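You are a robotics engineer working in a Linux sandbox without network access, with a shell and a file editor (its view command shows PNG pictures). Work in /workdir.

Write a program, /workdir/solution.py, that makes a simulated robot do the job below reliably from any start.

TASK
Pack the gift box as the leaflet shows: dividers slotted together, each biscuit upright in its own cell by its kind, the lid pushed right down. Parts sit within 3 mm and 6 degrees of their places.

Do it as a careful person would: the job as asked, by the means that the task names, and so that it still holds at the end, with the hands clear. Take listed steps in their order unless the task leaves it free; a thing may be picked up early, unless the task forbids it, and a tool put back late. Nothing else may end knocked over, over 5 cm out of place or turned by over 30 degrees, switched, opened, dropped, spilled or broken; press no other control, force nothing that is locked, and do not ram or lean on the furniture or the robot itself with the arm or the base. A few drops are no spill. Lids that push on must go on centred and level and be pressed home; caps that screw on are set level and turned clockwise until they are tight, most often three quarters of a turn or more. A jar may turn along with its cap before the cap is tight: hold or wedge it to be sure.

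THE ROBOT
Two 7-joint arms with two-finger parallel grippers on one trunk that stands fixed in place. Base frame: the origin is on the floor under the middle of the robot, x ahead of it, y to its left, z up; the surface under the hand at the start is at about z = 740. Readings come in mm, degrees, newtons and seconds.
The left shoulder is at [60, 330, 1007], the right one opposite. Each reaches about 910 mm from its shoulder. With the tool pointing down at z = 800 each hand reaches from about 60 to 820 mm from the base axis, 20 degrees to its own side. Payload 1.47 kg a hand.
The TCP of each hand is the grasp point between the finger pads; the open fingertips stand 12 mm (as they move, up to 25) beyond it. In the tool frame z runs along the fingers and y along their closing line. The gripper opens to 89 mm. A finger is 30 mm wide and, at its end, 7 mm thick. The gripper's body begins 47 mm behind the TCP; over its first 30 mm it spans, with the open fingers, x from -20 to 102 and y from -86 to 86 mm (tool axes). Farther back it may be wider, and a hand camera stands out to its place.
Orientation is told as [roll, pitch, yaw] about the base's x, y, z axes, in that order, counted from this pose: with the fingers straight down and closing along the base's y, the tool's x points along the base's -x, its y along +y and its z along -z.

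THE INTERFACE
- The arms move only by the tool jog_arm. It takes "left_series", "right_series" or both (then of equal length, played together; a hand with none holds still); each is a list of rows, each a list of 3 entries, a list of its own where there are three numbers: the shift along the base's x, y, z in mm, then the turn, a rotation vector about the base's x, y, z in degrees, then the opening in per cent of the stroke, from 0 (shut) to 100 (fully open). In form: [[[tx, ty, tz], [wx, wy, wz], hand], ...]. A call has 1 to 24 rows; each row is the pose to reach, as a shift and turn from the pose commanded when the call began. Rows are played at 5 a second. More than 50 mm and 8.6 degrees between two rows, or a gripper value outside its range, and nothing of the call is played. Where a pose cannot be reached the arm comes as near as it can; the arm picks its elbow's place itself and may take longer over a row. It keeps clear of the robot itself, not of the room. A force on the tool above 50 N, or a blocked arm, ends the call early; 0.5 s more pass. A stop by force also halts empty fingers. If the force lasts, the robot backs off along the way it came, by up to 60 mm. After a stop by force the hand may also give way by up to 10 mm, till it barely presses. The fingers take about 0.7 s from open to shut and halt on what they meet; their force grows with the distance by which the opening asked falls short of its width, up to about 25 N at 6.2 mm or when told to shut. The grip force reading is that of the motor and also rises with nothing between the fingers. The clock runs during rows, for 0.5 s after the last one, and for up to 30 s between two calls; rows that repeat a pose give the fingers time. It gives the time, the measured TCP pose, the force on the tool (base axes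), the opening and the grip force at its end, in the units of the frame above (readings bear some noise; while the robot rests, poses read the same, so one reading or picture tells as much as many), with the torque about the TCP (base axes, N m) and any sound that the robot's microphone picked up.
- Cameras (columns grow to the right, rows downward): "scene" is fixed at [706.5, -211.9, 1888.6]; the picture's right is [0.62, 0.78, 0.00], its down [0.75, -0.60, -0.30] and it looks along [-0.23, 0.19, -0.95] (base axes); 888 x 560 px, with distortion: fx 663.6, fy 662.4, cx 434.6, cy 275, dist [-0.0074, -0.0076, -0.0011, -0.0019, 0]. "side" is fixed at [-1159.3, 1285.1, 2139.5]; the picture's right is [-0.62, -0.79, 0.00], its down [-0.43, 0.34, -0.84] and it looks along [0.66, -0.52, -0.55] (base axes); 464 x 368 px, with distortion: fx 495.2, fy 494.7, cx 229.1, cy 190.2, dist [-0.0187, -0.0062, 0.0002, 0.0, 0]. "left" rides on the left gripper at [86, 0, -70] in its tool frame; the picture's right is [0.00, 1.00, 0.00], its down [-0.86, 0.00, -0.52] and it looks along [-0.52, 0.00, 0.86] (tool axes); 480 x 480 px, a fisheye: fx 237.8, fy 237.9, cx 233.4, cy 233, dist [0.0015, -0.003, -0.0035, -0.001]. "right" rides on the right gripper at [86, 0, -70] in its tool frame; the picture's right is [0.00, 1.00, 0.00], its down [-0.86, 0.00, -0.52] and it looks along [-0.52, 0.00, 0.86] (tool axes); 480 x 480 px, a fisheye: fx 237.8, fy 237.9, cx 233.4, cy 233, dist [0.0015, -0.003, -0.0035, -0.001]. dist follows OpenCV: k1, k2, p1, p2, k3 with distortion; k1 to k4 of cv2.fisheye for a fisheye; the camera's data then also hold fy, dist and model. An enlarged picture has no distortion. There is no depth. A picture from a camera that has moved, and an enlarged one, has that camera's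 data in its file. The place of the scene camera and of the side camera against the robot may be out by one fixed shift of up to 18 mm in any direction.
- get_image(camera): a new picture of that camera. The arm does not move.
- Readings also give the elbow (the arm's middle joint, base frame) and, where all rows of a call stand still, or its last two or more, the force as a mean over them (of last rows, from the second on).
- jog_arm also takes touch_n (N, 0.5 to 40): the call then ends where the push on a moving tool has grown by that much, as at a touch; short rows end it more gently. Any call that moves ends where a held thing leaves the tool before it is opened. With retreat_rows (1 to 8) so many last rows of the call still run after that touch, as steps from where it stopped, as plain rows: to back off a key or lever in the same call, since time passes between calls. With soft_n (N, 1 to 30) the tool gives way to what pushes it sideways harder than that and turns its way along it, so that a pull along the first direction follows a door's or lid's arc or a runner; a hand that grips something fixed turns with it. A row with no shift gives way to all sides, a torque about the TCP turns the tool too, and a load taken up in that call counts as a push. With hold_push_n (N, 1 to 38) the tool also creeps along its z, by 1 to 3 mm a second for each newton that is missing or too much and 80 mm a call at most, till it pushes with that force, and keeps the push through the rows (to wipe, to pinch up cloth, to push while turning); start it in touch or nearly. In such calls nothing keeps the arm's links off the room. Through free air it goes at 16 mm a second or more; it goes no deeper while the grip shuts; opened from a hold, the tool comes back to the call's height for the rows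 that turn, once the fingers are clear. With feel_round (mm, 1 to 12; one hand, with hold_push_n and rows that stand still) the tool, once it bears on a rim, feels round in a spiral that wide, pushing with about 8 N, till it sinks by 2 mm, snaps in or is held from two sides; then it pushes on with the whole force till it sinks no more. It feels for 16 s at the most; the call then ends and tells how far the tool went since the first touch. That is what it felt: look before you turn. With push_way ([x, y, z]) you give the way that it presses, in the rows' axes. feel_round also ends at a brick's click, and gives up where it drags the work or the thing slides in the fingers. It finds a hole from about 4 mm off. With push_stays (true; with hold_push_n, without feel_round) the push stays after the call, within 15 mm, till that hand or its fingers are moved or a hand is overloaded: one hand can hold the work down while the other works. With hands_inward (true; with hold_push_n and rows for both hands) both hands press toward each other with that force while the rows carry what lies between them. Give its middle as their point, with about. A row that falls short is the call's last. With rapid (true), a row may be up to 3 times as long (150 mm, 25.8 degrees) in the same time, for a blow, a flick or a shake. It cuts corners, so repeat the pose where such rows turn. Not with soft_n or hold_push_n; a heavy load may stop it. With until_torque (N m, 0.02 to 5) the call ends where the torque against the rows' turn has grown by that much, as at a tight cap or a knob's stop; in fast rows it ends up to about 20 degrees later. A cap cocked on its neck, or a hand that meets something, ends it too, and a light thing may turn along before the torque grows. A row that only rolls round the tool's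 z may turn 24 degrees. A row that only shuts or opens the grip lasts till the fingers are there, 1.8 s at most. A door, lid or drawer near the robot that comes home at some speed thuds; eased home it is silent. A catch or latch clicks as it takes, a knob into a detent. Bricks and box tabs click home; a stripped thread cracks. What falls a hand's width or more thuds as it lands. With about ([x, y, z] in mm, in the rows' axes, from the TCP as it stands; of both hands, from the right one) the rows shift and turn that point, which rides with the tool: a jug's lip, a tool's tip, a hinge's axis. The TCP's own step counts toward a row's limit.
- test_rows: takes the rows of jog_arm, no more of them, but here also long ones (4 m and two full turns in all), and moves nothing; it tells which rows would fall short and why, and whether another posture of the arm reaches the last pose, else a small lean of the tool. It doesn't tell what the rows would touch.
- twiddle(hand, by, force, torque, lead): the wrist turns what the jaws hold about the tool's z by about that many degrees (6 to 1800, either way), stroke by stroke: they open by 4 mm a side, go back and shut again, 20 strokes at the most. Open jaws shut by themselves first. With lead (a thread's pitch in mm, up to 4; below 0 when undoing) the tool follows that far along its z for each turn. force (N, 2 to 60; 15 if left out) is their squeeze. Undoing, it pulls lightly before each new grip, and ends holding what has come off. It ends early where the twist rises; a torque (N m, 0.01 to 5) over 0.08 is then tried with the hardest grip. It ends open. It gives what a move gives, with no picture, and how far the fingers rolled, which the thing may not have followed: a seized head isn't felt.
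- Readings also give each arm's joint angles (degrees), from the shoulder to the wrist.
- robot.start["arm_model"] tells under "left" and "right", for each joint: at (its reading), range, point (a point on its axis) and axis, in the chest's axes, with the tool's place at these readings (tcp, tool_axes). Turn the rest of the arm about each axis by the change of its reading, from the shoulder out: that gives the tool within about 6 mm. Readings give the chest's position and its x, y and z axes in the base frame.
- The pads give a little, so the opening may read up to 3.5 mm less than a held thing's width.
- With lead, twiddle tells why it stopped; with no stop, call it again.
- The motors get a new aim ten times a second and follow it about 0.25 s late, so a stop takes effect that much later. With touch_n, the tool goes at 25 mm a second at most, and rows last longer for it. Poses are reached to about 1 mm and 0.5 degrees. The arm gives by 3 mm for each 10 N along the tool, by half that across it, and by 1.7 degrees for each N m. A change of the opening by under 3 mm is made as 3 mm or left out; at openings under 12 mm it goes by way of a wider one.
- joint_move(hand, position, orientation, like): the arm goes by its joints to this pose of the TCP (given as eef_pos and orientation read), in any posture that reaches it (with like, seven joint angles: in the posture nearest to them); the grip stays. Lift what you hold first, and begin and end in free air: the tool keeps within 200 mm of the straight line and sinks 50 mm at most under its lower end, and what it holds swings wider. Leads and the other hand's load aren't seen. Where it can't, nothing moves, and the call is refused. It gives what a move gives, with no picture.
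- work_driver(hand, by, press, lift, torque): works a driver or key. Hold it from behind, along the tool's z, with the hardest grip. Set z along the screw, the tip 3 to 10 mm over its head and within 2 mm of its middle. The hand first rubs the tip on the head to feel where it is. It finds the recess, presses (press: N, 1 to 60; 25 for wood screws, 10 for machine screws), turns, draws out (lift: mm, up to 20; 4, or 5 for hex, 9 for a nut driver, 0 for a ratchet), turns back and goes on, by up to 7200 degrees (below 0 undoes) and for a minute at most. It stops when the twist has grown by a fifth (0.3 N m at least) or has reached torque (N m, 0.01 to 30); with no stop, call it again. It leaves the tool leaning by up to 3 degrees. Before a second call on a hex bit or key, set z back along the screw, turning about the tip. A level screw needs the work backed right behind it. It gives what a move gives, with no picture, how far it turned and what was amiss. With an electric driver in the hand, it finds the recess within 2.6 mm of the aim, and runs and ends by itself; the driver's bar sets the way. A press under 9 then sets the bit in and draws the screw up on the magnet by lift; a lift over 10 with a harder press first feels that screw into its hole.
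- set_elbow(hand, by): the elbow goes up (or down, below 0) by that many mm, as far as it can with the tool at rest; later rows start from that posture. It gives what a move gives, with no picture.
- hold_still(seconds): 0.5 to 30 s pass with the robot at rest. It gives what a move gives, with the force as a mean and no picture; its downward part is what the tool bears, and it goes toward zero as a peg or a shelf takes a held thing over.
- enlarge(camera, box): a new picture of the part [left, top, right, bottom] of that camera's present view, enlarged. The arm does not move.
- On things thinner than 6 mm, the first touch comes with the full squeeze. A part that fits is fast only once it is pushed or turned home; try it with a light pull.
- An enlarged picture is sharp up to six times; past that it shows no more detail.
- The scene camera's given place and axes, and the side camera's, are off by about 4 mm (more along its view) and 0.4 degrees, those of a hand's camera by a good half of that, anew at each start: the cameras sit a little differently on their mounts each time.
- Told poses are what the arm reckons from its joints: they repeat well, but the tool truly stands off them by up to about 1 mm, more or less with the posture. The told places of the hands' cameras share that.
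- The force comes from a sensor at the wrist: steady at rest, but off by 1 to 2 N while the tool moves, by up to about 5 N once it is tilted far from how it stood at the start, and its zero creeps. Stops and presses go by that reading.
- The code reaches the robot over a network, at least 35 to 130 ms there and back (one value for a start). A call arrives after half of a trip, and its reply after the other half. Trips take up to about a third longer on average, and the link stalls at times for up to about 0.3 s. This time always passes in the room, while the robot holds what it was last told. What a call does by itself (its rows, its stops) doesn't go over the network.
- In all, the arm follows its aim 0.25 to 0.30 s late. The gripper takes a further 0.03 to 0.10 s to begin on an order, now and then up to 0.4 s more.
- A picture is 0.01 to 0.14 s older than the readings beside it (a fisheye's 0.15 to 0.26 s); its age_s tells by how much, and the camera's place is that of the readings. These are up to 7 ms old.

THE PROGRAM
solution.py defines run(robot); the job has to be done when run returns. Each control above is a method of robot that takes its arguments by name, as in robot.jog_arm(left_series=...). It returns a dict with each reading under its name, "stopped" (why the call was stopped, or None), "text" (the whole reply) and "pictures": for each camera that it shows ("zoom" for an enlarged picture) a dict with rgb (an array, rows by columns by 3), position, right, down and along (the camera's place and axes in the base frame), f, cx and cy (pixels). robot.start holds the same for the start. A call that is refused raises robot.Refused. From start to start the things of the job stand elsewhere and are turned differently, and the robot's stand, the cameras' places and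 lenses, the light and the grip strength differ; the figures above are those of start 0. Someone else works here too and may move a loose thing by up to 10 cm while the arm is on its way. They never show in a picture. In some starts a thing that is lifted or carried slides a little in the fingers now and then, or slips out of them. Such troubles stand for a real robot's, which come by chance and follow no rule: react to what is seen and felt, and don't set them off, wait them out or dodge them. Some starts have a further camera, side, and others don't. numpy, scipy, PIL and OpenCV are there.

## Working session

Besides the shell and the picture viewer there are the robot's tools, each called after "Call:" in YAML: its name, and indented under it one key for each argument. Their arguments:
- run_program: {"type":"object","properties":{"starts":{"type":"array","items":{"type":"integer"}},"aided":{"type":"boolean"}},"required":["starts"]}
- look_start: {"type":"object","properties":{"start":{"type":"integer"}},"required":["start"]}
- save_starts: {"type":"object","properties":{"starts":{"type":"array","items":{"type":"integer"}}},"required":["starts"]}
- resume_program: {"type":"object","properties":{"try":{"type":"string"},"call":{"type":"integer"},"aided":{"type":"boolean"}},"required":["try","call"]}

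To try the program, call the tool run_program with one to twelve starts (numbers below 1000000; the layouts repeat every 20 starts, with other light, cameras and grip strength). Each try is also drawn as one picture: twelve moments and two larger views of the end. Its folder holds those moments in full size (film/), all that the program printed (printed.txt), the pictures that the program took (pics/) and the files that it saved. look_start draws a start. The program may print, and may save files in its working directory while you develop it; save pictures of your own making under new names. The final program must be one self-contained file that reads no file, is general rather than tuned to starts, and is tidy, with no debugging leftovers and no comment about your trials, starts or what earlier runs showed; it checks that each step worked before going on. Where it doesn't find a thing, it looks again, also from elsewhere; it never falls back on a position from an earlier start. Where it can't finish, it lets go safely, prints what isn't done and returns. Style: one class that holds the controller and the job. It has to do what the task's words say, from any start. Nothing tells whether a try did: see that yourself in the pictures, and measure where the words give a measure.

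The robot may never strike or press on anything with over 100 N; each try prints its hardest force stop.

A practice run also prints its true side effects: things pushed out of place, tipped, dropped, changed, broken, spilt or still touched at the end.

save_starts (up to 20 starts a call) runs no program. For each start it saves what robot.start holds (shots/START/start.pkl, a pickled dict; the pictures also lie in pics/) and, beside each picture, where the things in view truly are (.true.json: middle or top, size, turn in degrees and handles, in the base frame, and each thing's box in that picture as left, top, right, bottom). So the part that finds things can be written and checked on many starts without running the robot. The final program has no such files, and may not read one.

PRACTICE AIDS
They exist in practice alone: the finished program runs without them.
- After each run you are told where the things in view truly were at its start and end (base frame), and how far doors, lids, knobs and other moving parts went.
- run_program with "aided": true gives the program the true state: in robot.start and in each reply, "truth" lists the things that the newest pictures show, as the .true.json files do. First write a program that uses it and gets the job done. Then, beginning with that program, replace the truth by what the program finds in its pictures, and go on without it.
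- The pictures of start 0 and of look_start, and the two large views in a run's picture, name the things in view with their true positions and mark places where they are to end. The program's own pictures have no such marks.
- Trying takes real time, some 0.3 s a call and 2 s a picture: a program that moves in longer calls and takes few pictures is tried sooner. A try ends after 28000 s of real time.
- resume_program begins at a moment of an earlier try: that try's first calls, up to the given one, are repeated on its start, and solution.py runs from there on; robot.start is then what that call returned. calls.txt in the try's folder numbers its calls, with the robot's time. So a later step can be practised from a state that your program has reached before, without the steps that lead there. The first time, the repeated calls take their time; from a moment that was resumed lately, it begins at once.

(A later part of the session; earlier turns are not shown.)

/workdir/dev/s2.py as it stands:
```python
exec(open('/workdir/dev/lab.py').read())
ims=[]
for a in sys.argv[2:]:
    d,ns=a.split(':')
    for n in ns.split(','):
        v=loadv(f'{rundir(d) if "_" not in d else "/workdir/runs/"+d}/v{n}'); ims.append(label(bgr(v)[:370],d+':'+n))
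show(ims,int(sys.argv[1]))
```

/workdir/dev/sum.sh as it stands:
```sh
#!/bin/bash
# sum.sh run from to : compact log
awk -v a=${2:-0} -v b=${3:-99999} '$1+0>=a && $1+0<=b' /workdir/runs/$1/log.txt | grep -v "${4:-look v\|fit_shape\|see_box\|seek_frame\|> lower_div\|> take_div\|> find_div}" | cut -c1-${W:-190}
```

View /workdir/v/m.png

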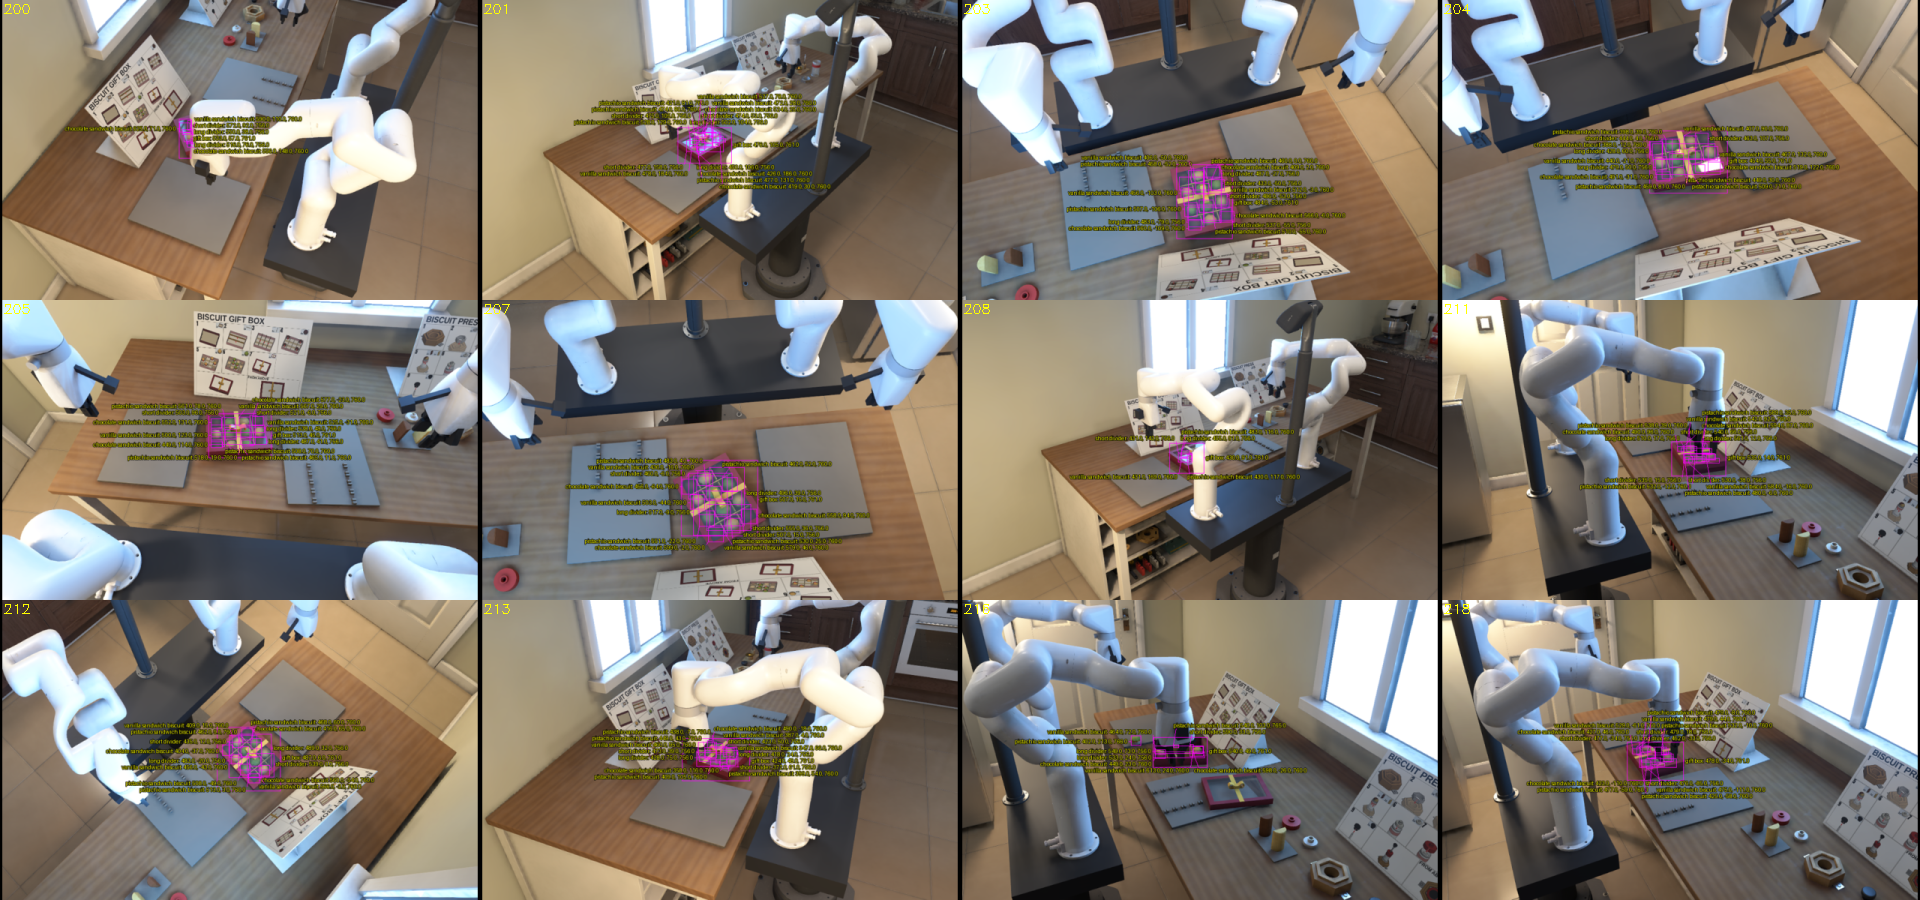

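```bash
cd /workdir; python3 dev/s2.py 3 031_start216:116,117,118; grep -h "> take_biscuit" runs/031_*/log.txt | grep " 48$" | cut -c1-150; for r in runs/031_*; do grep -H -A12 "> shift_biscuit" $r/log.txt | grep "stopped in\|< take_b" | cut -c6-190; done
```

```text
 457.2 > take_biscuit left B(vanilla [499.8 232.9 759.9] t79 s1.02) T(499.8 232.9 778.0|87.7 t0.0) 48
 835.2 > take_biscuit left B(None [511.4  63.1 766.3] t75 s1.00) T(511.4 63.1 792.5|9.9 t0.0) 48
 605.5 > take_biscuit left B(None [329.3 176.5 758.9] t136 s0.89) T(329.3 176.5 777.0|-0.9 t0.0) 48
 687.5 > take_biscuit left B(None [532.7  36.4 765.5] t78 s0.99) T(532.7 36.4 792.5|-5.2 t0.0) 48
 710.5 > take_biscuit left B(None [533.   43.  766.5] t73 s1.07) T(533.0 43.0 792.5|-5.3 t0.0) 48
 660.6 > take_biscuit left B(None [512.1  -1.2 762.3] t137 s0.90) T(512.1 -1.2 792.5|83.8 t0.0) 48
 683.5 > take_biscuit left B(None [510.   -0.4 762.1] t180 s0.65) T(510.0 -0.4 792.5|83.7 t0.0) 48
 703.9 > take_biscuit left B(None [509.3  -0.1 762.3] t161 s0.81) T(509.3 -0.1 792.5|83.8 t0.0) 48
 726.7 > take_biscuit left B(None [507.7  -0.  760.7] t165 s0.73) T(507.7 -0.0 792.5|83.8 t0.0) 48
 477.2 > take_biscuit left B(vanilla [439.2 157.3 759.8] t75 s0.97) T(439.2 157.3 777.9|78.3 t0.0) 48
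 590.3 > take_biscuit left B(None [538.5 101.3 765.8] t118 s1.02) T(538.5 101.3 792.5|72.7 t0.0) 48
 607.1 > take_biscuit left B(None [538.3 101.5 765.8] t119 s1.03) T(538.3 101.5 792.5|72.7 t0.0) 48
 624.1 > take_biscuit left B(None [538.5 101.3 765.3] t119 s1.01) T(538.5 101.3 792.5|72.7 t0.0) 48
 640.9 > take_biscuit left B(None [538.7 101.4 765.7] t119 s1.02) T(538.7 101.4 792.5|72.7 t0.0) 48
 657.9 > take_biscuit left B(None [538.2 101.5 765.7] t119 s1.03) T(538.2 101.5 792.5|72.7 t0.0) 48
 675.1 > take_biscuit left B(None [538.5 101.2 765.5] t119 s1.03) T(538.5 101.2 792.5|72.6 t0.0) 48
 483.6 > take_biscuit left B(vanilla [503.3  98.8 761.7] t83 s0.97) T(503.3 98.8 779.8|88.7 t0.0) 48
 650.3 > take_biscuit left B(None [441.8   7.3 787.2] t47 s0.98) T(441.8 7.3 805.3|-1.4 t0.0) 48
031_start201/log.txt- 466.8 < take_biscuit = T(-0.2 0.0 18.5|0.0 t77.9)
031_start201/log.txt- 469.9   call 303 left [354.0, 505.6, 787.5] [0.1, 0.1, 117.9] F [0.0, 0.3, -0.2] M [-0.04, 0.01, 0.01] w 41.2 stopped in row 16 (left hand): the force on the tool 
031_start205/log.txt- 850.6 < take_biscuit = T(0.4 0.0 27.1|0.0 t29.2)
031_start205/log.txt- 855.3   call 570 left [426.1, 425.5, 799.0] [-0.1, -0.1, 159.8] F [-0.2, -0.1, -0.6] M [0.0, -0.02, -0.02] w 32.0 stopped in row 13 (left hand): the force on the t
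031_start208/log.txt- 618.0 < take_biscuit = T(0.4 0.0 18.0|0.0 t29.7)
031_start208/log.txt- 620.5   call 424 left [468.2, 507.4, 786.4] [0.4, -0.1, 59.2] F [-0.5, 0.0, -0.6] M [0.01, -0.08, 0.0] w 43.2 stopped in row 16 (left hand): the force on the tool 
031_start211/log.txt- 701.1 < take_biscuit = None
031_start211/log.txt- 701.1   call 483 left [586.3, 9.9, 926.6] [0.3, 0.4, -5.0] F [0.4, -0.3, 0.3] M [0.04, 0.05, 0.0] w 31.3 stopped in row 4 (left hand): the held thing left the tool
031_start211/log.txt- 723.2   call 501 left [532.9, 43.7, 839.4] [-0.1, 0.1, -5.5] F [-0.2, 0.2, 0.0] M [-0.02, -0.03, 0.0] w 32.9 stopped in row 3 (left hand): the held thing left the 
031_start211/log.txt- 724.2 < take_biscuit = None
031_start212/log.txt- 675.0   call 478 left [511.4, -0.8, 838.2] [-0.1, -0.5, 83.7] F [0.4, -0.5, -0.7] M [0.07, 0.07, 0.01] w 28.0 stopped in row 3 (left hand): the held thing left the
031_start212/log.txt- 676.0 < take_biscuit = None
031_start212/log.txt- 696.3   call 495 left [510.2, -0.0, 840.2] [-0.5, -0.1, 83.7] F [0.4, -0.5, 0.0] M [0.07, 0.08, 0.02] w 32.8 stopped in row 3 (left hand): the held thing left the 
031_start212/log.txt- 697.4 < take_biscuit = None
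031_start212/log.txt- 714.2   call 509 left [510.0, -0.2, 795.6] [-0.1, 0.0, 83.4] F [0.5, -0.1, 1.2] M [0.04, 0.08, 0.01] w 33.9 stopped in row 1 (left hand): the held thing left the t
031_start212/log.txt- 718.4   call 513 left [509.5, -0.3, 838.7] [-0.3, 0.0, 83.4] F [0.4, -0.3, -0.6] M [0.04, 0.09, 0.0] w 25.2 stopped in row 3 (left hand): the held thing left the t
031_start212/log.txt- 719.4 < take_biscuit = None
031_start212/log.txt- 739.8 < take_biscuit = T(0.2 0.0 32.1|0.0 t5.0)
031_start212/log.txt- 742.4   call 531 left [504.0, 373.5, 798.6] [0.3, -0.1, 143.9] F [0.3, -0.7, 0.6] M [0.06, 0.09, 0.01] w 37.5 stopped in row 13 (left hand): the force on the tool 
031_start213/log.txt- 486.2 < take_biscuit = T(0.2 0.0 18.0|0.0 t68.8)
031_start213/log.txt- 488.2   call 368 left [517.1, 402.1, 787.8] [-0.2, -0.3, 78.3] F [-0.1, 0.1, 0.4] M [0.01, -0.01, 0.0] w 42.9 stopped in row 16 (left hand): the force on the tool 
031_start216/log.txt- 596.8   call 411 left [538.5, 101.4, 797.3] [-0.4, 0.2, 73.0] F [-0.6, -0.1, 1.2] M [0.03, -0.02, 0.01] w 48.4 stopped in row 7 (left hand): the force on the tool 
031_start216/log.txt- 599.5 < take_biscuit = None
031_start216/log.txt- 613.6   call 424 left [538.4, 101.5, 797.1] [-0.2, 0.0, 73.0] F [-0.3, -0.3, 1.0] M [0.05, -0.02, 0.0] w 48.4 stopped in row 7 (left hand): the force on the tool c
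031_start216/log.txt- 616.3 < take_biscuit = None
031_start216/log.txt- 630.5   call 437 left [538.7, 101.2, 797.2] [0.0, 0.1, 72.4] F [-0.4, -0.1, 1.2] M [0.03, 0.0, 0.0] w 48.4 stopped in row 7 (left hand): the force on the tool chan
031_start216/log.txt- 633.2 < take_biscuit = None
031_start216/log.txt- 647.3   call 450 left [540.0, 101.3, 797.2] [-0.2, 0.1, 73.0] F [0.2, -0.2, 1.2] M [0.02, 0.02, -0.01] w 48.4 stopped in row 7 (left hand): the force on the tool c
031_start216/log.txt- 650.1 < take_biscuit = None
031_start216/log.txt- 664.4   call 463 left [538.2, 101.1, 795.4] [0.1, -0.5, 72.8] F [-0.3, -0.2, 0.7] M [0.03, -0.01, 0.0] w 48.4 stopped in row 7 (left hand): the force on the tool c
031_start216/log.txt- 667.2 < take_biscuit = None
031_start216/log.txt- 681.5   call 476 left [538.6, 101.2, 795.4] [0.1, 0.0, 72.5] F [-0.2, -0.2, 0.4] M [0.03, -0.03, -0.01] w 48.4 stopped in row 7 (left hand): the force on the tool 
031_start216/log.txt- 684.3 < take_biscuit = None
031_start218/log.txt- 492.8 < take_biscuit = T(-0.1 0.0 17.8|0.0 t82.8)
031_start218/log.txt- 495.8   call 355 left [526.7, 401.5, 789.0] [-0.1, -0.1, 118.7] F [0.1, -0.2, 0.3] M [0.04, -0.01, 0.02] w 40.8 stopped in row 15 (left hand): the force on the too
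031_start218/log.txt- 661.7 < take_biscuit = T(0.4 0.0 17.9|0.0 t43.8)
031_start218/log.txt- 664.3   call 463 left [525.2, 402.2, 791.7] [-0.1, 0.0, 58.3] F [0.3, -0.3, 0.5] M [0.05, 0.03, 0.01] w 41.6 stopped in row 14 (left hand): the force on the tool c
```

View /workdir/v/m.png

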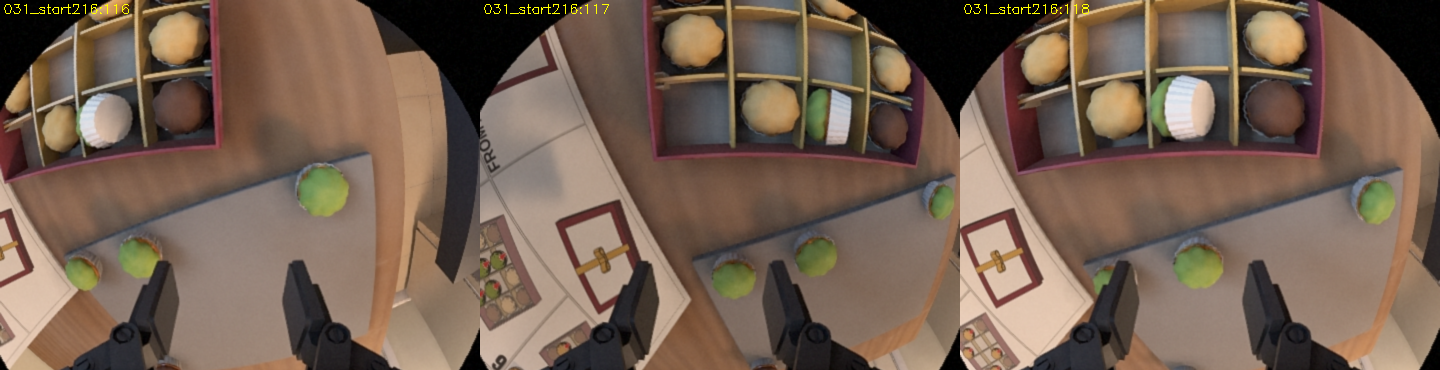

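```bash
cd /workdir; W=200 dev/sum.sh 031_start213 266 283 "see_box\|seek_frame\|fit_shape\|look v"; echo; W=200 dev/sum.sh 031_start218 285 312 "see_box\|seek_frame\|fit_shape\|look v"; echo;  W=200 dev/sum.sh 031_start205 190 400 "see_box\|seek_frame\|fit_shape\|look v\|> \|seek_div" | head -50
```

```text
 267.1   seek_change v49 v55 = None
 267.1 < clear_box = None
 267.1 > find_biscuit chocolate
 269.4   seek_biscuits v56 = [[vanilla [372.1  91.9 768. ]] [chocolate [642.1 103.9 768. ]] [vanilla [672.1 111.9 768. ]] [None [358.1 121.9 768. ]] [chocolate [740.1 129.9 768. ]] [chocolate [700.1 1
 269.4   size_up_biscuit [v56] chocolate [436.1 405.9 768. ] = B(chocolate [438.2 407.4 758.9] t0 s0.70)
 269.4   size_up_biscuit [v56] chocolate [370.1 419.9 768. ] = B(chocolate [362.5 432.3 753.1] t0 s0.61)
 269.4 < find_biscuit = [left B(chocolate [365.6 426.7 764. ] t0 s0.61)]
 269.4 > fetch_biscuit left chocolate B(chocolate [365.6 426.7 764. ] t0 s0.61)
 269.4 > measure_biscuit left B(chocolate [365.6 426.7 764. ] t0 s0.61)
 276.1   size_up_biscuit [v57 v58 v59] chocolate [365.6 426.7 764. ] = B(chocolate [367.8 425.7 766.1] t0 s0.73)
 276.1 < measure_biscuit = B(chocolate [367.8 425.7 766.1] t0 s0.73)
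 276.1 > take_biscuit left B(chocolate [367.8 425.7 766.1] t0 s0.73) T(367.8 425.7 787.1|110.6 t0.0) 58
 278.7   call 196 left [367.5, 425.3, 803.0] [0.4, -0.2, 110.9] F [-0.2, 0.1, 1.0] M [-0.04, 0.04, 0.0] w 57.7 stopped in row 4 (left hand): the force on the tool changed by as much as was asked; the 
 280.8 < take_biscuit = None
 280.8 < fetch_biscuit = [left None]

 290.4   call 196 left [453.3, 346.9, 786.9] [0.0, 0.0, 90.6] F [0.1, 0.0, 0.4] M [0.0, 0.01, 0.01] w 58.4 
 299.8 < take_biscuit = None
 299.8 < fetch_biscuit = [left None]
 303.6   seated_biscuit [v60] chocolate [530.8  42.5 760. ] = None
 303.6   seated_biscuit [v60] chocolate [ 423.1 -111.   760. ] = None
 303.6   seated_biscuit [v60] chocolate [ 527.1 -113.5  760. ] = None
 303.6 > clear_box left v55
 305.0   seek_change v55 v61 = None
 305.0 < clear_box = None
 305.0 > find_biscuit chocolate
 307.7   seek_biscuits v62 = [[pistachio [364.3 150.6 768. ]] [None [228.3 164.6 768. ]] [None [694.3 172.6 768. ]] [pistachio [612.3 198.6 768. ]] [pistachio [536.3 200.6 768. ]] [pistachio [460.3 20
 307.7   size_up_biscuit [v62] chocolate [526.3 364.6 768. ] = B(chocolate [532.3 366.6 752.3] t18 s0.62)
 307.7 < find_biscuit = [left B(chocolate [530.4 362.8 764. ] t18 s0.62)]
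 307.7 > fetch_biscuit left chocolate B(chocolate [530.4 362.8 764. ] t18 s0.62)
 307.7 > measure_biscuit left B(chocolate [530.4 362.8 764. ] t18 s0.62)

 190.4 < lower_divider = True
 194.2 < check_divider = True
 194.2 < insert_divider = True
 199.3 < find_divider = [right D(T(414.1 -259.5 762.0|94.5 t0.0) s1.01 b0.26)]
 207.0   size_up_divider [v32 v33 v34] 153.00 T(414.1 -259.5 762.0|-85.5 t0.0) = T(413.5 -257.9 761.2|-86.1 t0.5)
 210.1   call 126 right [413.4, -258.2, 790.9] [0.5, 0.2, -86.2] F [0.0, 0.0, 0.8] M [0.01, 0.01, 0.0] w 12.8 stopped in row 7 (right hand): the force on the tool changed by as much as was asked; the 
 215.8   call 130 right [417.4, -309.9, 790.8] [0.5, 0.2, -86.2] F [0.1, -0.3, 0.1] M [0.06, 0.0, 0.0] w 12.8 stopped in row 8 (right hand): the force on the tool changed by as much as was asked; the 
 221.7   call 134 right [410.4, -205.9, 790.8] [0.4, 0.2, -86.3] F [-0.3, -0.6, 1.4] M [0.09, -0.05, 0.02] w 12.8 stopped in row 8 (right hand): the force on the tool changed by as much as was asked; 
 223.8 < reach_divider = False
 223.8 < take_divider = None
 223.8 < fetch_divider = [right None]
 227.4 < stray_divider = None
 232.4 < find_divider = [right D(T(382.4 -259.8 762.0|94.5 t0.0) s1.07 b0.34)]
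 240.4   size_up_divider [v37 v38 v39] 153.00 T(382.4 -259.8 762.0|-85.5 t0.0) = T(382.3 -259.8 760.5|-86.0 t0.9)
 243.6   call 148 right [382.3, -259.7, 777.0] [0.9, -0.3, -86.0] F [-0.1, 0.1, 0.3] M [0.0, -0.02, 0.0] w 12.8 
 246.3 < reach_divider = True
 248.8 < take_divider = T(0.0 0.0 16.5|0.0 t0.0)
 248.8 < fetch_divider = [right T(0.0 0.0 16.5|0.0 t0.0)]
 252.0   call 153 right [513.9, 44.6, 771.0] [0.0, -0.1, 9.7] F [0.3, 0.3, 1.1] M [-0.02, -0.01, 0.01] w 2.6 stopped in row 18 (right hand): the force on the tool changed by as much as was asked; the 
 256.8   call 154 right [513.8, 44.7, 771.1] [0.0, -0.1, 9.7] F [0.0, 0.1, 1.1] M [0.0, -0.03, 0.01] w 2.6 stopped in row 2 (right hand): the force on the tool changed by as much as was asked; the com
 258.1 < lower_divider = True
 261.9 < check_divider = True
 261.9 < insert_divider = True
 266.6 < find_divider = [right D(T(413.6 -259.0 762.0|94.5 t0.0) s1.04 b0.29)]
 274.6   size_up_divider [v43 v44 v45] 153.00 T(413.6 -259.0 762.0|-85.5 t0.0) = T(413.4 -257.5 761.8|-86.1 t0.7)
 277.7   call 170 right [413.6, -257.9, 790.8] [0.7, -0.1, -86.3] F [-0.2, -0.1, 1.4] M [0.05, -0.05, 0.0] w 12.8 stopped in row 7 (right hand): the force on the tool changed by as much as was asked; 
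 283.3   call 174 right [416.7, -309.6, 790.9] [0.8, 0.4, -86.3] F [-0.6, 0.0, 1.4] M [-0.01, -0.04, 0.01] w 12.8 stopped in row 8 (right hand): the force on the tool changed by as much as was asked; 
 289.2   call 178 right [409.4, -206.6, 790.8] [0.9, 0.3, -86.4] F [-0.3, -0.5, 1.5] M [0.05, 0.01, 0.0] w 12.8 stopped in row 7 (right hand): the force on the tool changed by as much as was asked; th
 291.2 < reach_divider = False
 291.2 < take_divider = None
 291.2 < fetch_divider = [right None]
 294.8 < stray_divider = None
 300.0 < find_divider = [right D(T(349.8 -260.8 762.0|93.0 t0.0) s1.07 b0.35)]
 307.9   size_up_divider [v48 v49 v50] 153.00 T(349.8 -260.8 762.0|-87.0 t0.0) = T(351.0 -261.5 760.8|-86.0 t1.0)
 311.1   call 192 right [351.7, -260.6, 777.4] [1.1, -0.2, -86.0] F [-0.4, 0.1, 0.4] M [0.02, -0.06, 0.01] w 12.8 
 313.8 < reach_divider = True
 316.3 < take_divider = T(-0.4 0.0 16.7|0.0 t0.0)
 316.3 < fetch_divider = [right T(-0.4 0.0 16.7|0.0 t0.0)]
 319.5   call 197 right [505.2, 96.3, 772.9] [-0.1, 0.2, 9.4] F [0.1, 0.0, 1.0] M [0.03, -0.01, 0.02] w 2.6 stopped in row 18 (right hand): the force on the tool changed by as much as was asked; the c
 324.4   call 198 right [505.1, 96.3, 773.0] [-0.1, 0.2, 9.5] F [-0.3, -0.2, 0.7] M [0.05, -0.05, 0.01] w 2.6 stopped in row 2 (right hand): the force on the tool changed by as much as was asked; the 
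 325.5 < lower_divider = True
 329.4 < check_divider = True
 329.4 < insert_divider = True
 334.5 < find_divider = [right D(T(413.2 -255.6 762.0|94.5 t0.0) s1.05 b0.28)]
 342.3   size_up_divider [v54 v55 v56] 153.00 T(413.2 -255.6 762.0|-85.5 t0.0) = T(413.0 -257.8 761.2|-86.1 t0.5)
 345.5   call 214 right [413.1, -258.1, 790.9] [0.5, -0.1, -86.3] F [-0.6, -0.3, 1.6] M [0.04, -0.07, 0.01] w 12.8 stopped in row 7 (right hand): the force on the tool changed by as much as was asked;
 351.2   call 218 right [416.8, -310.0, 791.0] [0.5, -0.1, -86.1] F [-0.4, 0.0, 1.5] M [0.02, -0.06, 0.02] w 12.8 stopped in row 8 (right hand): the force on the tool changed by as much as was asked; 
 357.1   call 222 right [409.6, -206.2, 790.8] [0.5, -0.1, -86.1] F [-0.6, -0.3, 1.0] M [0.07, -0.07, 0.02] w 12.8 stopped in row 7 (right hand): the force on the tool changed by as much as was asked;
 359.2 < reach_divider = False
 359.2 < take_divider = None
```

```bash
cd /workdir; W=200 dev/sum.sh 031_start208 222 300 "see_box\|seek_frame\|fit_shape\|look v\|seated\|call\|seek_bisc" | head -40; echo; W=200 dev/sum.sh 031_start211 700 745 "see_box\|seek_frame\|fit_shape\|look v\|seated\|seek_bisc" | head -30
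```

```text
 224.7 > find_biscuit chocolate
 226.8 > lift_elbow left T(470.6 326.5 1060.8|89.9 t0.3)
 228.2 < lift_elbow = True
 228.2   size_up_biscuit [v44] chocolate [220.  239.1 768. ] = None
 228.2   size_up_biscuit [v44] chocolate [602.  459.1 768. ] = B(chocolate [597.6 465.1 762.5] t20 s0.46)
 228.2 < find_biscuit = [left B(chocolate [597.1 464.2 764. ] t20 s0.46)]
 228.2 > fetch_biscuit left chocolate B(chocolate [597.1 464.2 764. ] t20 s0.46)
 228.2 > measure_biscuit left B(chocolate [597.1 464.2 764. ] t20 s0.46)
 236.4   size_up_biscuit [v45 v46 v47] chocolate [597.1 464.2 764. ] = B(chocolate [599.8 465.4 761.8] t21 s0.77)
 236.4 < measure_biscuit = B(chocolate [599.8 465.4 761.8] t21 s0.77)
 236.4 < fetch_biscuit = [left None]
 240.8 > clear_box left v43
 242.1   seek_change v43 v49 = None
 242.1 < clear_box = None
 242.1 > find_biscuit chocolate
 244.2   size_up_biscuit [v50] chocolate [603.7 461.1 768. ] = B(chocolate [606.8 476.7 742.7] t0 s0.45)
 244.2   size_up_biscuit [v50] chocolate [469.7 503.1 768. ] = B(chocolate [466.9 523.8 745.3] t17 s0.57)
 244.2 < find_biscuit = [left B(chocolate [467.1 510.  764. ] t17 s0.57)]
 244.2 > fetch_biscuit left chocolate B(chocolate [467.1 510.  764. ] t17 s0.57)
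 244.2 > measure_biscuit left B(chocolate [467.1 510.  764. ] t17 s0.57)
 252.5   size_up_biscuit [v51 v52 v53] chocolate [467.1 510.  764. ] = B(chocolate [468.3 507.3 767. ] t0 s0.69)
 252.5 < measure_biscuit = B(chocolate [468.3 507.3 767. ] t0 s0.69)
 252.5 > take_biscuit left B(chocolate [468.3 507.3 767. ] t0 s0.69) T(468.3 507.3 788.0|120.6 t0.0) 58
 260.5 < take_biscuit = T(-0.6 0.0 20.5|0.0 t0.3)
 260.5 < fetch_biscuit = [left T(-0.6 0.0 20.5|0.0 t0.3)]
 260.5 > place_biscuit left [78 52] T(-0.6 0.0 20.5|0.0 t0.3)
 268.1 < place_biscuit = None
 269.4 > find_biscuit chocolate
 271.8   size_up_biscuit [v56] chocolate [602.4 461.2 768. ] = B(chocolate [598.2 465.8 761.3] t24 s0.57)
 271.8 < find_biscuit = [left B(chocolate [597.3 464.1 764. ] t24 s0.57)]
 271.8 > fetch_biscuit left chocolate B(chocolate [597.3 464.1 764. ] t24 s0.57)
 271.8 > measure_biscuit left B(chocolate [597.3 464.1 764. ] t24 s0.57)
 278.4   size_up_biscuit [v57 v58 v59] chocolate [597.3 464.1 764. ] = B(chocolate [599.8 465.5 761.3] t15 s0.74)
 278.4 < measure_biscuit = B(chocolate [599.8 465.5 761.3] t15 s0.74)
 278.4 > take_biscuit left B(chocolate [599.8 465.5 761.3] t15 s0.74) T(604.7 467.5 781.6|99.3 t14.5) 58
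 287.9 < take_biscuit = T(0.5 0.0 21.6|0.0 t0.1)
 287.9 > set_aside left B(chocolate [599.8 465.5 761.3] t15 s0.74)
 295.6 < set_aside = None
 295.6 < fetch_biscuit = [left None]
 298.1 > clear_box left v55

 701.1 < take_biscuit = None
 701.1 < shift_biscuit = None
 701.1   call 483 left [586.3, 9.9, 926.6] [0.3, 0.4, -5.0] F [0.4, -0.3, 0.3] M [0.04, 0.05, 0.0] w 31.3 stopped in row 4 (left hand): the held thing left the tool; the commanded pose is now the meas
 703.3 > lift_elbow left T(586.4 9.9 929.7|-5.0 t0.4)
 704.1 < lift_elbow = True
 705.1   seek_change v120 v136 = [533.2  43.4 770. ]
 705.1 > measure_biscuit left R([533.2  43.4 770. ])
 710.5   size_up_biscuit [v137 v138 v139] None [533.2  43.4 770. ] = B(None [533.   43.  766.5] t73 s1.07)
 710.5 < measure_biscuit = B(None [533.   43.  766.5] t73 s1.07)
 710.5 > shift_biscuit left B(None [533.   43.  766.5] t73 s1.07)
 710.5 > take_biscuit left B(None [533.   43.  766.5] t73 s1.07) T(533.0 43.0 792.5|-5.3 t0.0) 48
 716.9   call 496 left [533.2, 43.3, 792.4] [-0.1, 0.1, -5.5] F [0.1, -0.1, 0.4] M [0.02, 0.01, 0.0] w 48.1 
 723.2   call 501 left [532.9, 43.7, 839.4] [-0.1, 0.1, -5.5] F [-0.2, 0.2, 0.0] M [-0.02, -0.03, 0.0] w 32.9 stopped in row 3 (left hand): the held thing left the tool; the commanded pose is now the 
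 724.2 < take_biscuit = None
 724.2 < shift_biscuit = None
 725.7   seek_change v120 v140 = None
 725.7 < clear_box = None
 725.7 > find_biscuit pistachio
 729.1   size_up_biscuit [v141] pistachio [594.5 170.7 768. ] = B(pistachio [595.6 168.9 763.6] t18 s0.84)
 729.1 < find_biscuit = [left B(pistachio [595.4 169.  764. ] t18 s0.84)]
 729.1 > fetch_biscuit left pistachio B(pistachio [595.4 169.  764. ] t18 s0.84)
 729.1 > measure_biscuit left B(pistachio [595.4 169.  764. ] t18 s0.84)
 729.1   call 506 left [510.5, 198.5, 845.2] [-0.1, 0.3, 70.7] F [0.3, -0.4, 0.5] M [0.05, 0.05, 0.0] w 58.4  heard: thud
 735.0   size_up_biscuit [v142 v143 v144] pistachio [595.4 169.  764. ] = B(pistachio [595.1 170.  767.1] t0 s0.97)
 735.0 < measure_biscuit = B(pistachio [595.1 170.  767.1] t0 s0.97)
 735.0 > take_biscuit left B(pistachio [595.1 170.  767.1] t0 s0.97) T(595.1 170.0 788.1|80.6 t0.0) 58
 738.0   call 514 left [595.9, 170.4, 787.9] [0.0, 0.2, 80.8] F [-0.2, -0.2, 0.4] M [0.02, -0.03, 0.0] w 58.4 
 743.6 < take_biscuit = T(0.5 0.0 20.8|0.0 t0.2)
 743.6 < fetch_biscuit = [left T(0.5 0.0 20.8|0.0 t0.2)]
 743.6 > place_biscuit left [26 -52] T(0.5 0.0 20.8|0.0 t0.2)
```

```bash
cd /workdir; python3 dev/s2.py 4 031_start211:139,140,141,143 031_start205:32,33,34 031_start213:59; W=200 dev/sum.sh 031_start205 360 410 "see_box\|seek_frame\|fit_shape\|look v\|> \|seek_div" | head -8
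```

```text
 362.7 < stray_divider = None
 378.5 < find_divider = [right D(T(414.4 -261.6 762.0|94.5 t0.0) s1.04 b0.28)]
 386.8   size_up_divider [v61 v62 v63] 153.00 T(414.4 -261.6 762.0|-85.5 t0.0) = T(412.9 -257.8 761.7|-86.1 t0.3)
 390.0   call 240 right [413.3, -258.1, 778.9] [0.1, 0.1, -86.2] F [-0.2, 0.0, 0.5] M [0.02, -0.05, 0.01] w 9.9 
 392.6 < reach_divider = True
 395.1 < take_divider = T(0.1 0.0 17.2|0.0 t0.0)
 395.1 < fetch_divider = [right T(0.1 0.0 17.2|0.0 t0.0)]
 398.4   call 245 right [521.9, -6.5, 773.0] [-0.3, 0.1, 9.6] F [-0.5, -0.2, 0.9] M [0.04, -0.12, 0.01] w 2.6 stopped in row 18 (right hand): the force on the tool changed by as much as was asked; the
```

View /workdir/v/m.png

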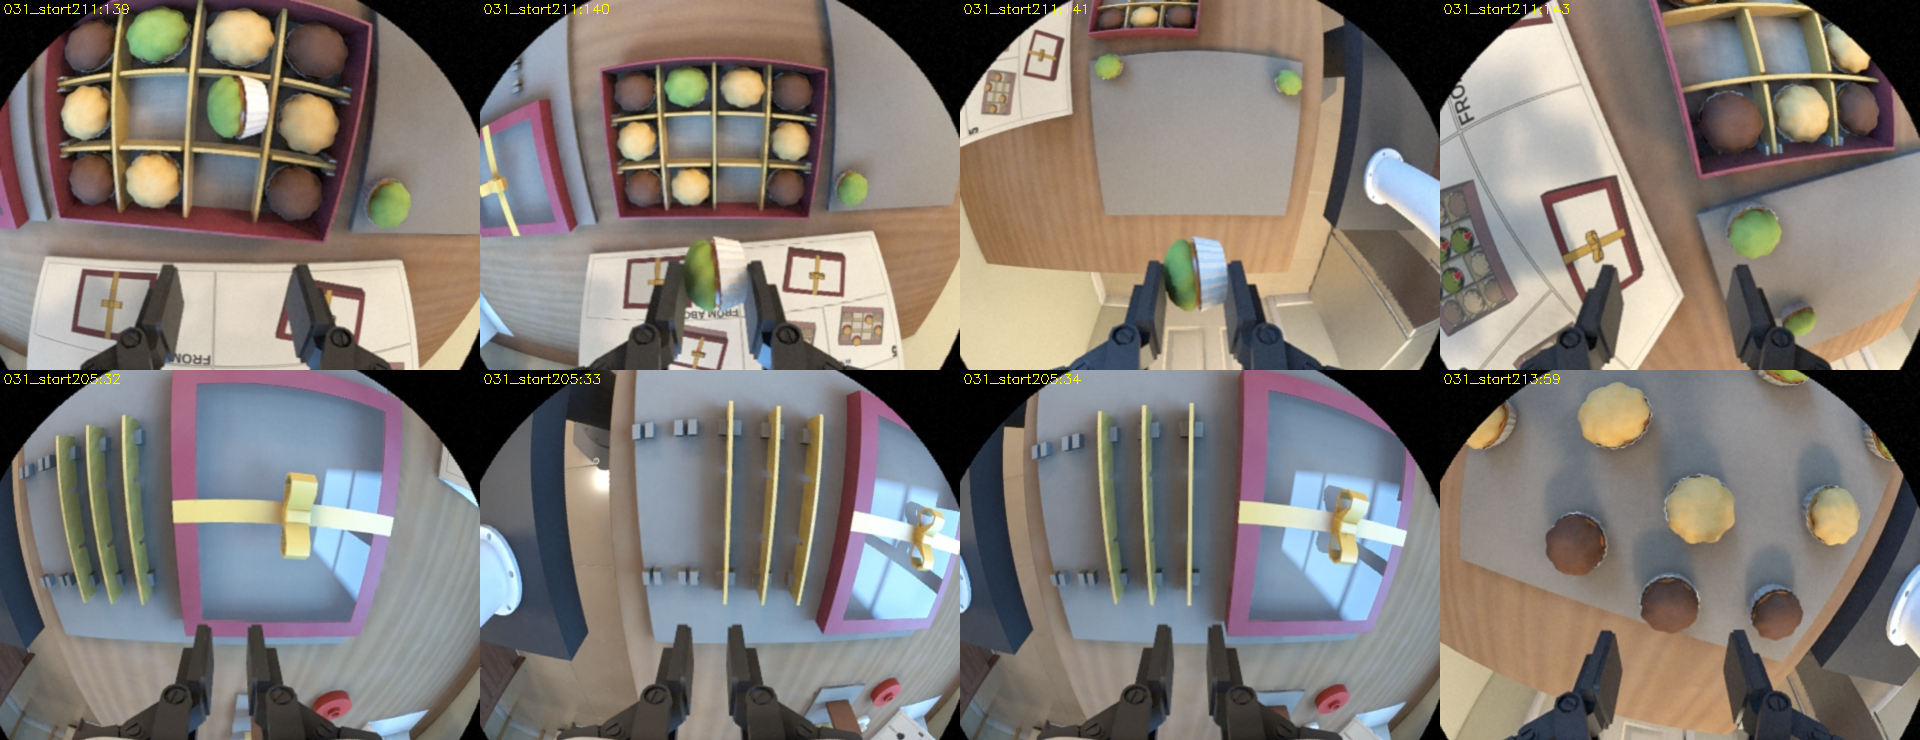

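```bash
cd /workdir; grep "seek_frame.*True" runs/031_start205/log.txt | cut -c1-150 | sed -n '1,20p'; grep -c . runs/031_start205/log.txt; for r in runs/031_*; do echo $r $(grep "> take_lid" $r/log.txt | head -1 | cut -c1-90); done
```

```text
  59.4   seek_frame v11 True 750.00 = T(533.6 -248.8 748.1|93.9 t0.5)
  83.5   seek_frame v16 True 750.00 = T(533.8 -249.1 748.3|94.0 t0.3)
 116.6   seek_frame v22 True 750.00 = T(533.0 -249.0 748.2|93.9 t0.3)
 199.3   seek_frame v31 True 750.00 = T(533.8 -249.0 748.4|93.9 t0.5)
 232.4   seek_frame v36 True 750.00 = T(517.7 -275.0 748.5|93.8 t0.3)
 266.6   seek_frame v42 True 750.00 = T(517.6 -275.0 748.3|93.9 t0.2)
 300.0   seek_frame v47 True 750.00 = T(518.5 -274.6 748.2|93.7 t0.2)
 334.5   seek_frame v53 True 750.00 = T(518.2 -274.9 748.4|93.8 t0.3)
 368.4   seek_frame v58 True 750.00 = T(519.1 -274.3 748.6|93.7 t0.2)
 372.9   seek_frame v59 True 750.00 = T(517.9 -275.0 748.1|93.7 t0.4)
 378.5   seek_frame v60 True 750.00 = T(519.8 -275.2 748.1|93.7 t0.6)
1047.8   seek_frame v184 True 750.00 = T(519.4 -273.7 749.1|93.7 t0.3)
989
runs/031_start200 764.5 > take_lid right T(540.2 -253.1 747.2|90.0 t0.9)
runs/031_start201 903.5 > take_lid right T(476.8 -157.6 749.3|97.2 t0.5)
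runs/031_start203 829.9 > take_lid right T(494.0 -345.8 749.2|89.3 t0.3)
runs/031_start204 981.4 > take_lid right T(554.8 -239.3 746.7|90.5 t0.7)
runs/031_start205 1047.8 > take_lid right T(519.4 -273.7 749.1|93.7 t0.3)
runs/031_start207 855.1 > take_lid right T(550.5 -262.8 747.5|89.6 t0.7)
runs/031_start208 928.6 > take_lid right T(486.3 -232.9 747.6|88.1 t0.7)
runs/031_start211 909.2 > take_lid right T(530.0 -283.8 747.4|87.0 t0.3)
runs/031_start212 974.3 > take_lid right T(532.7 -302.0 747.2|87.0 t0.6)
runs/031_start213 819.4 > take_lid right T(496.5 -265.1 747.2|88.7 t0.4)
runs/031_start216
runs/031_start218 889.0 > take_lid right T(596.1 -372.6 748.0|88.7 t4.3)
```

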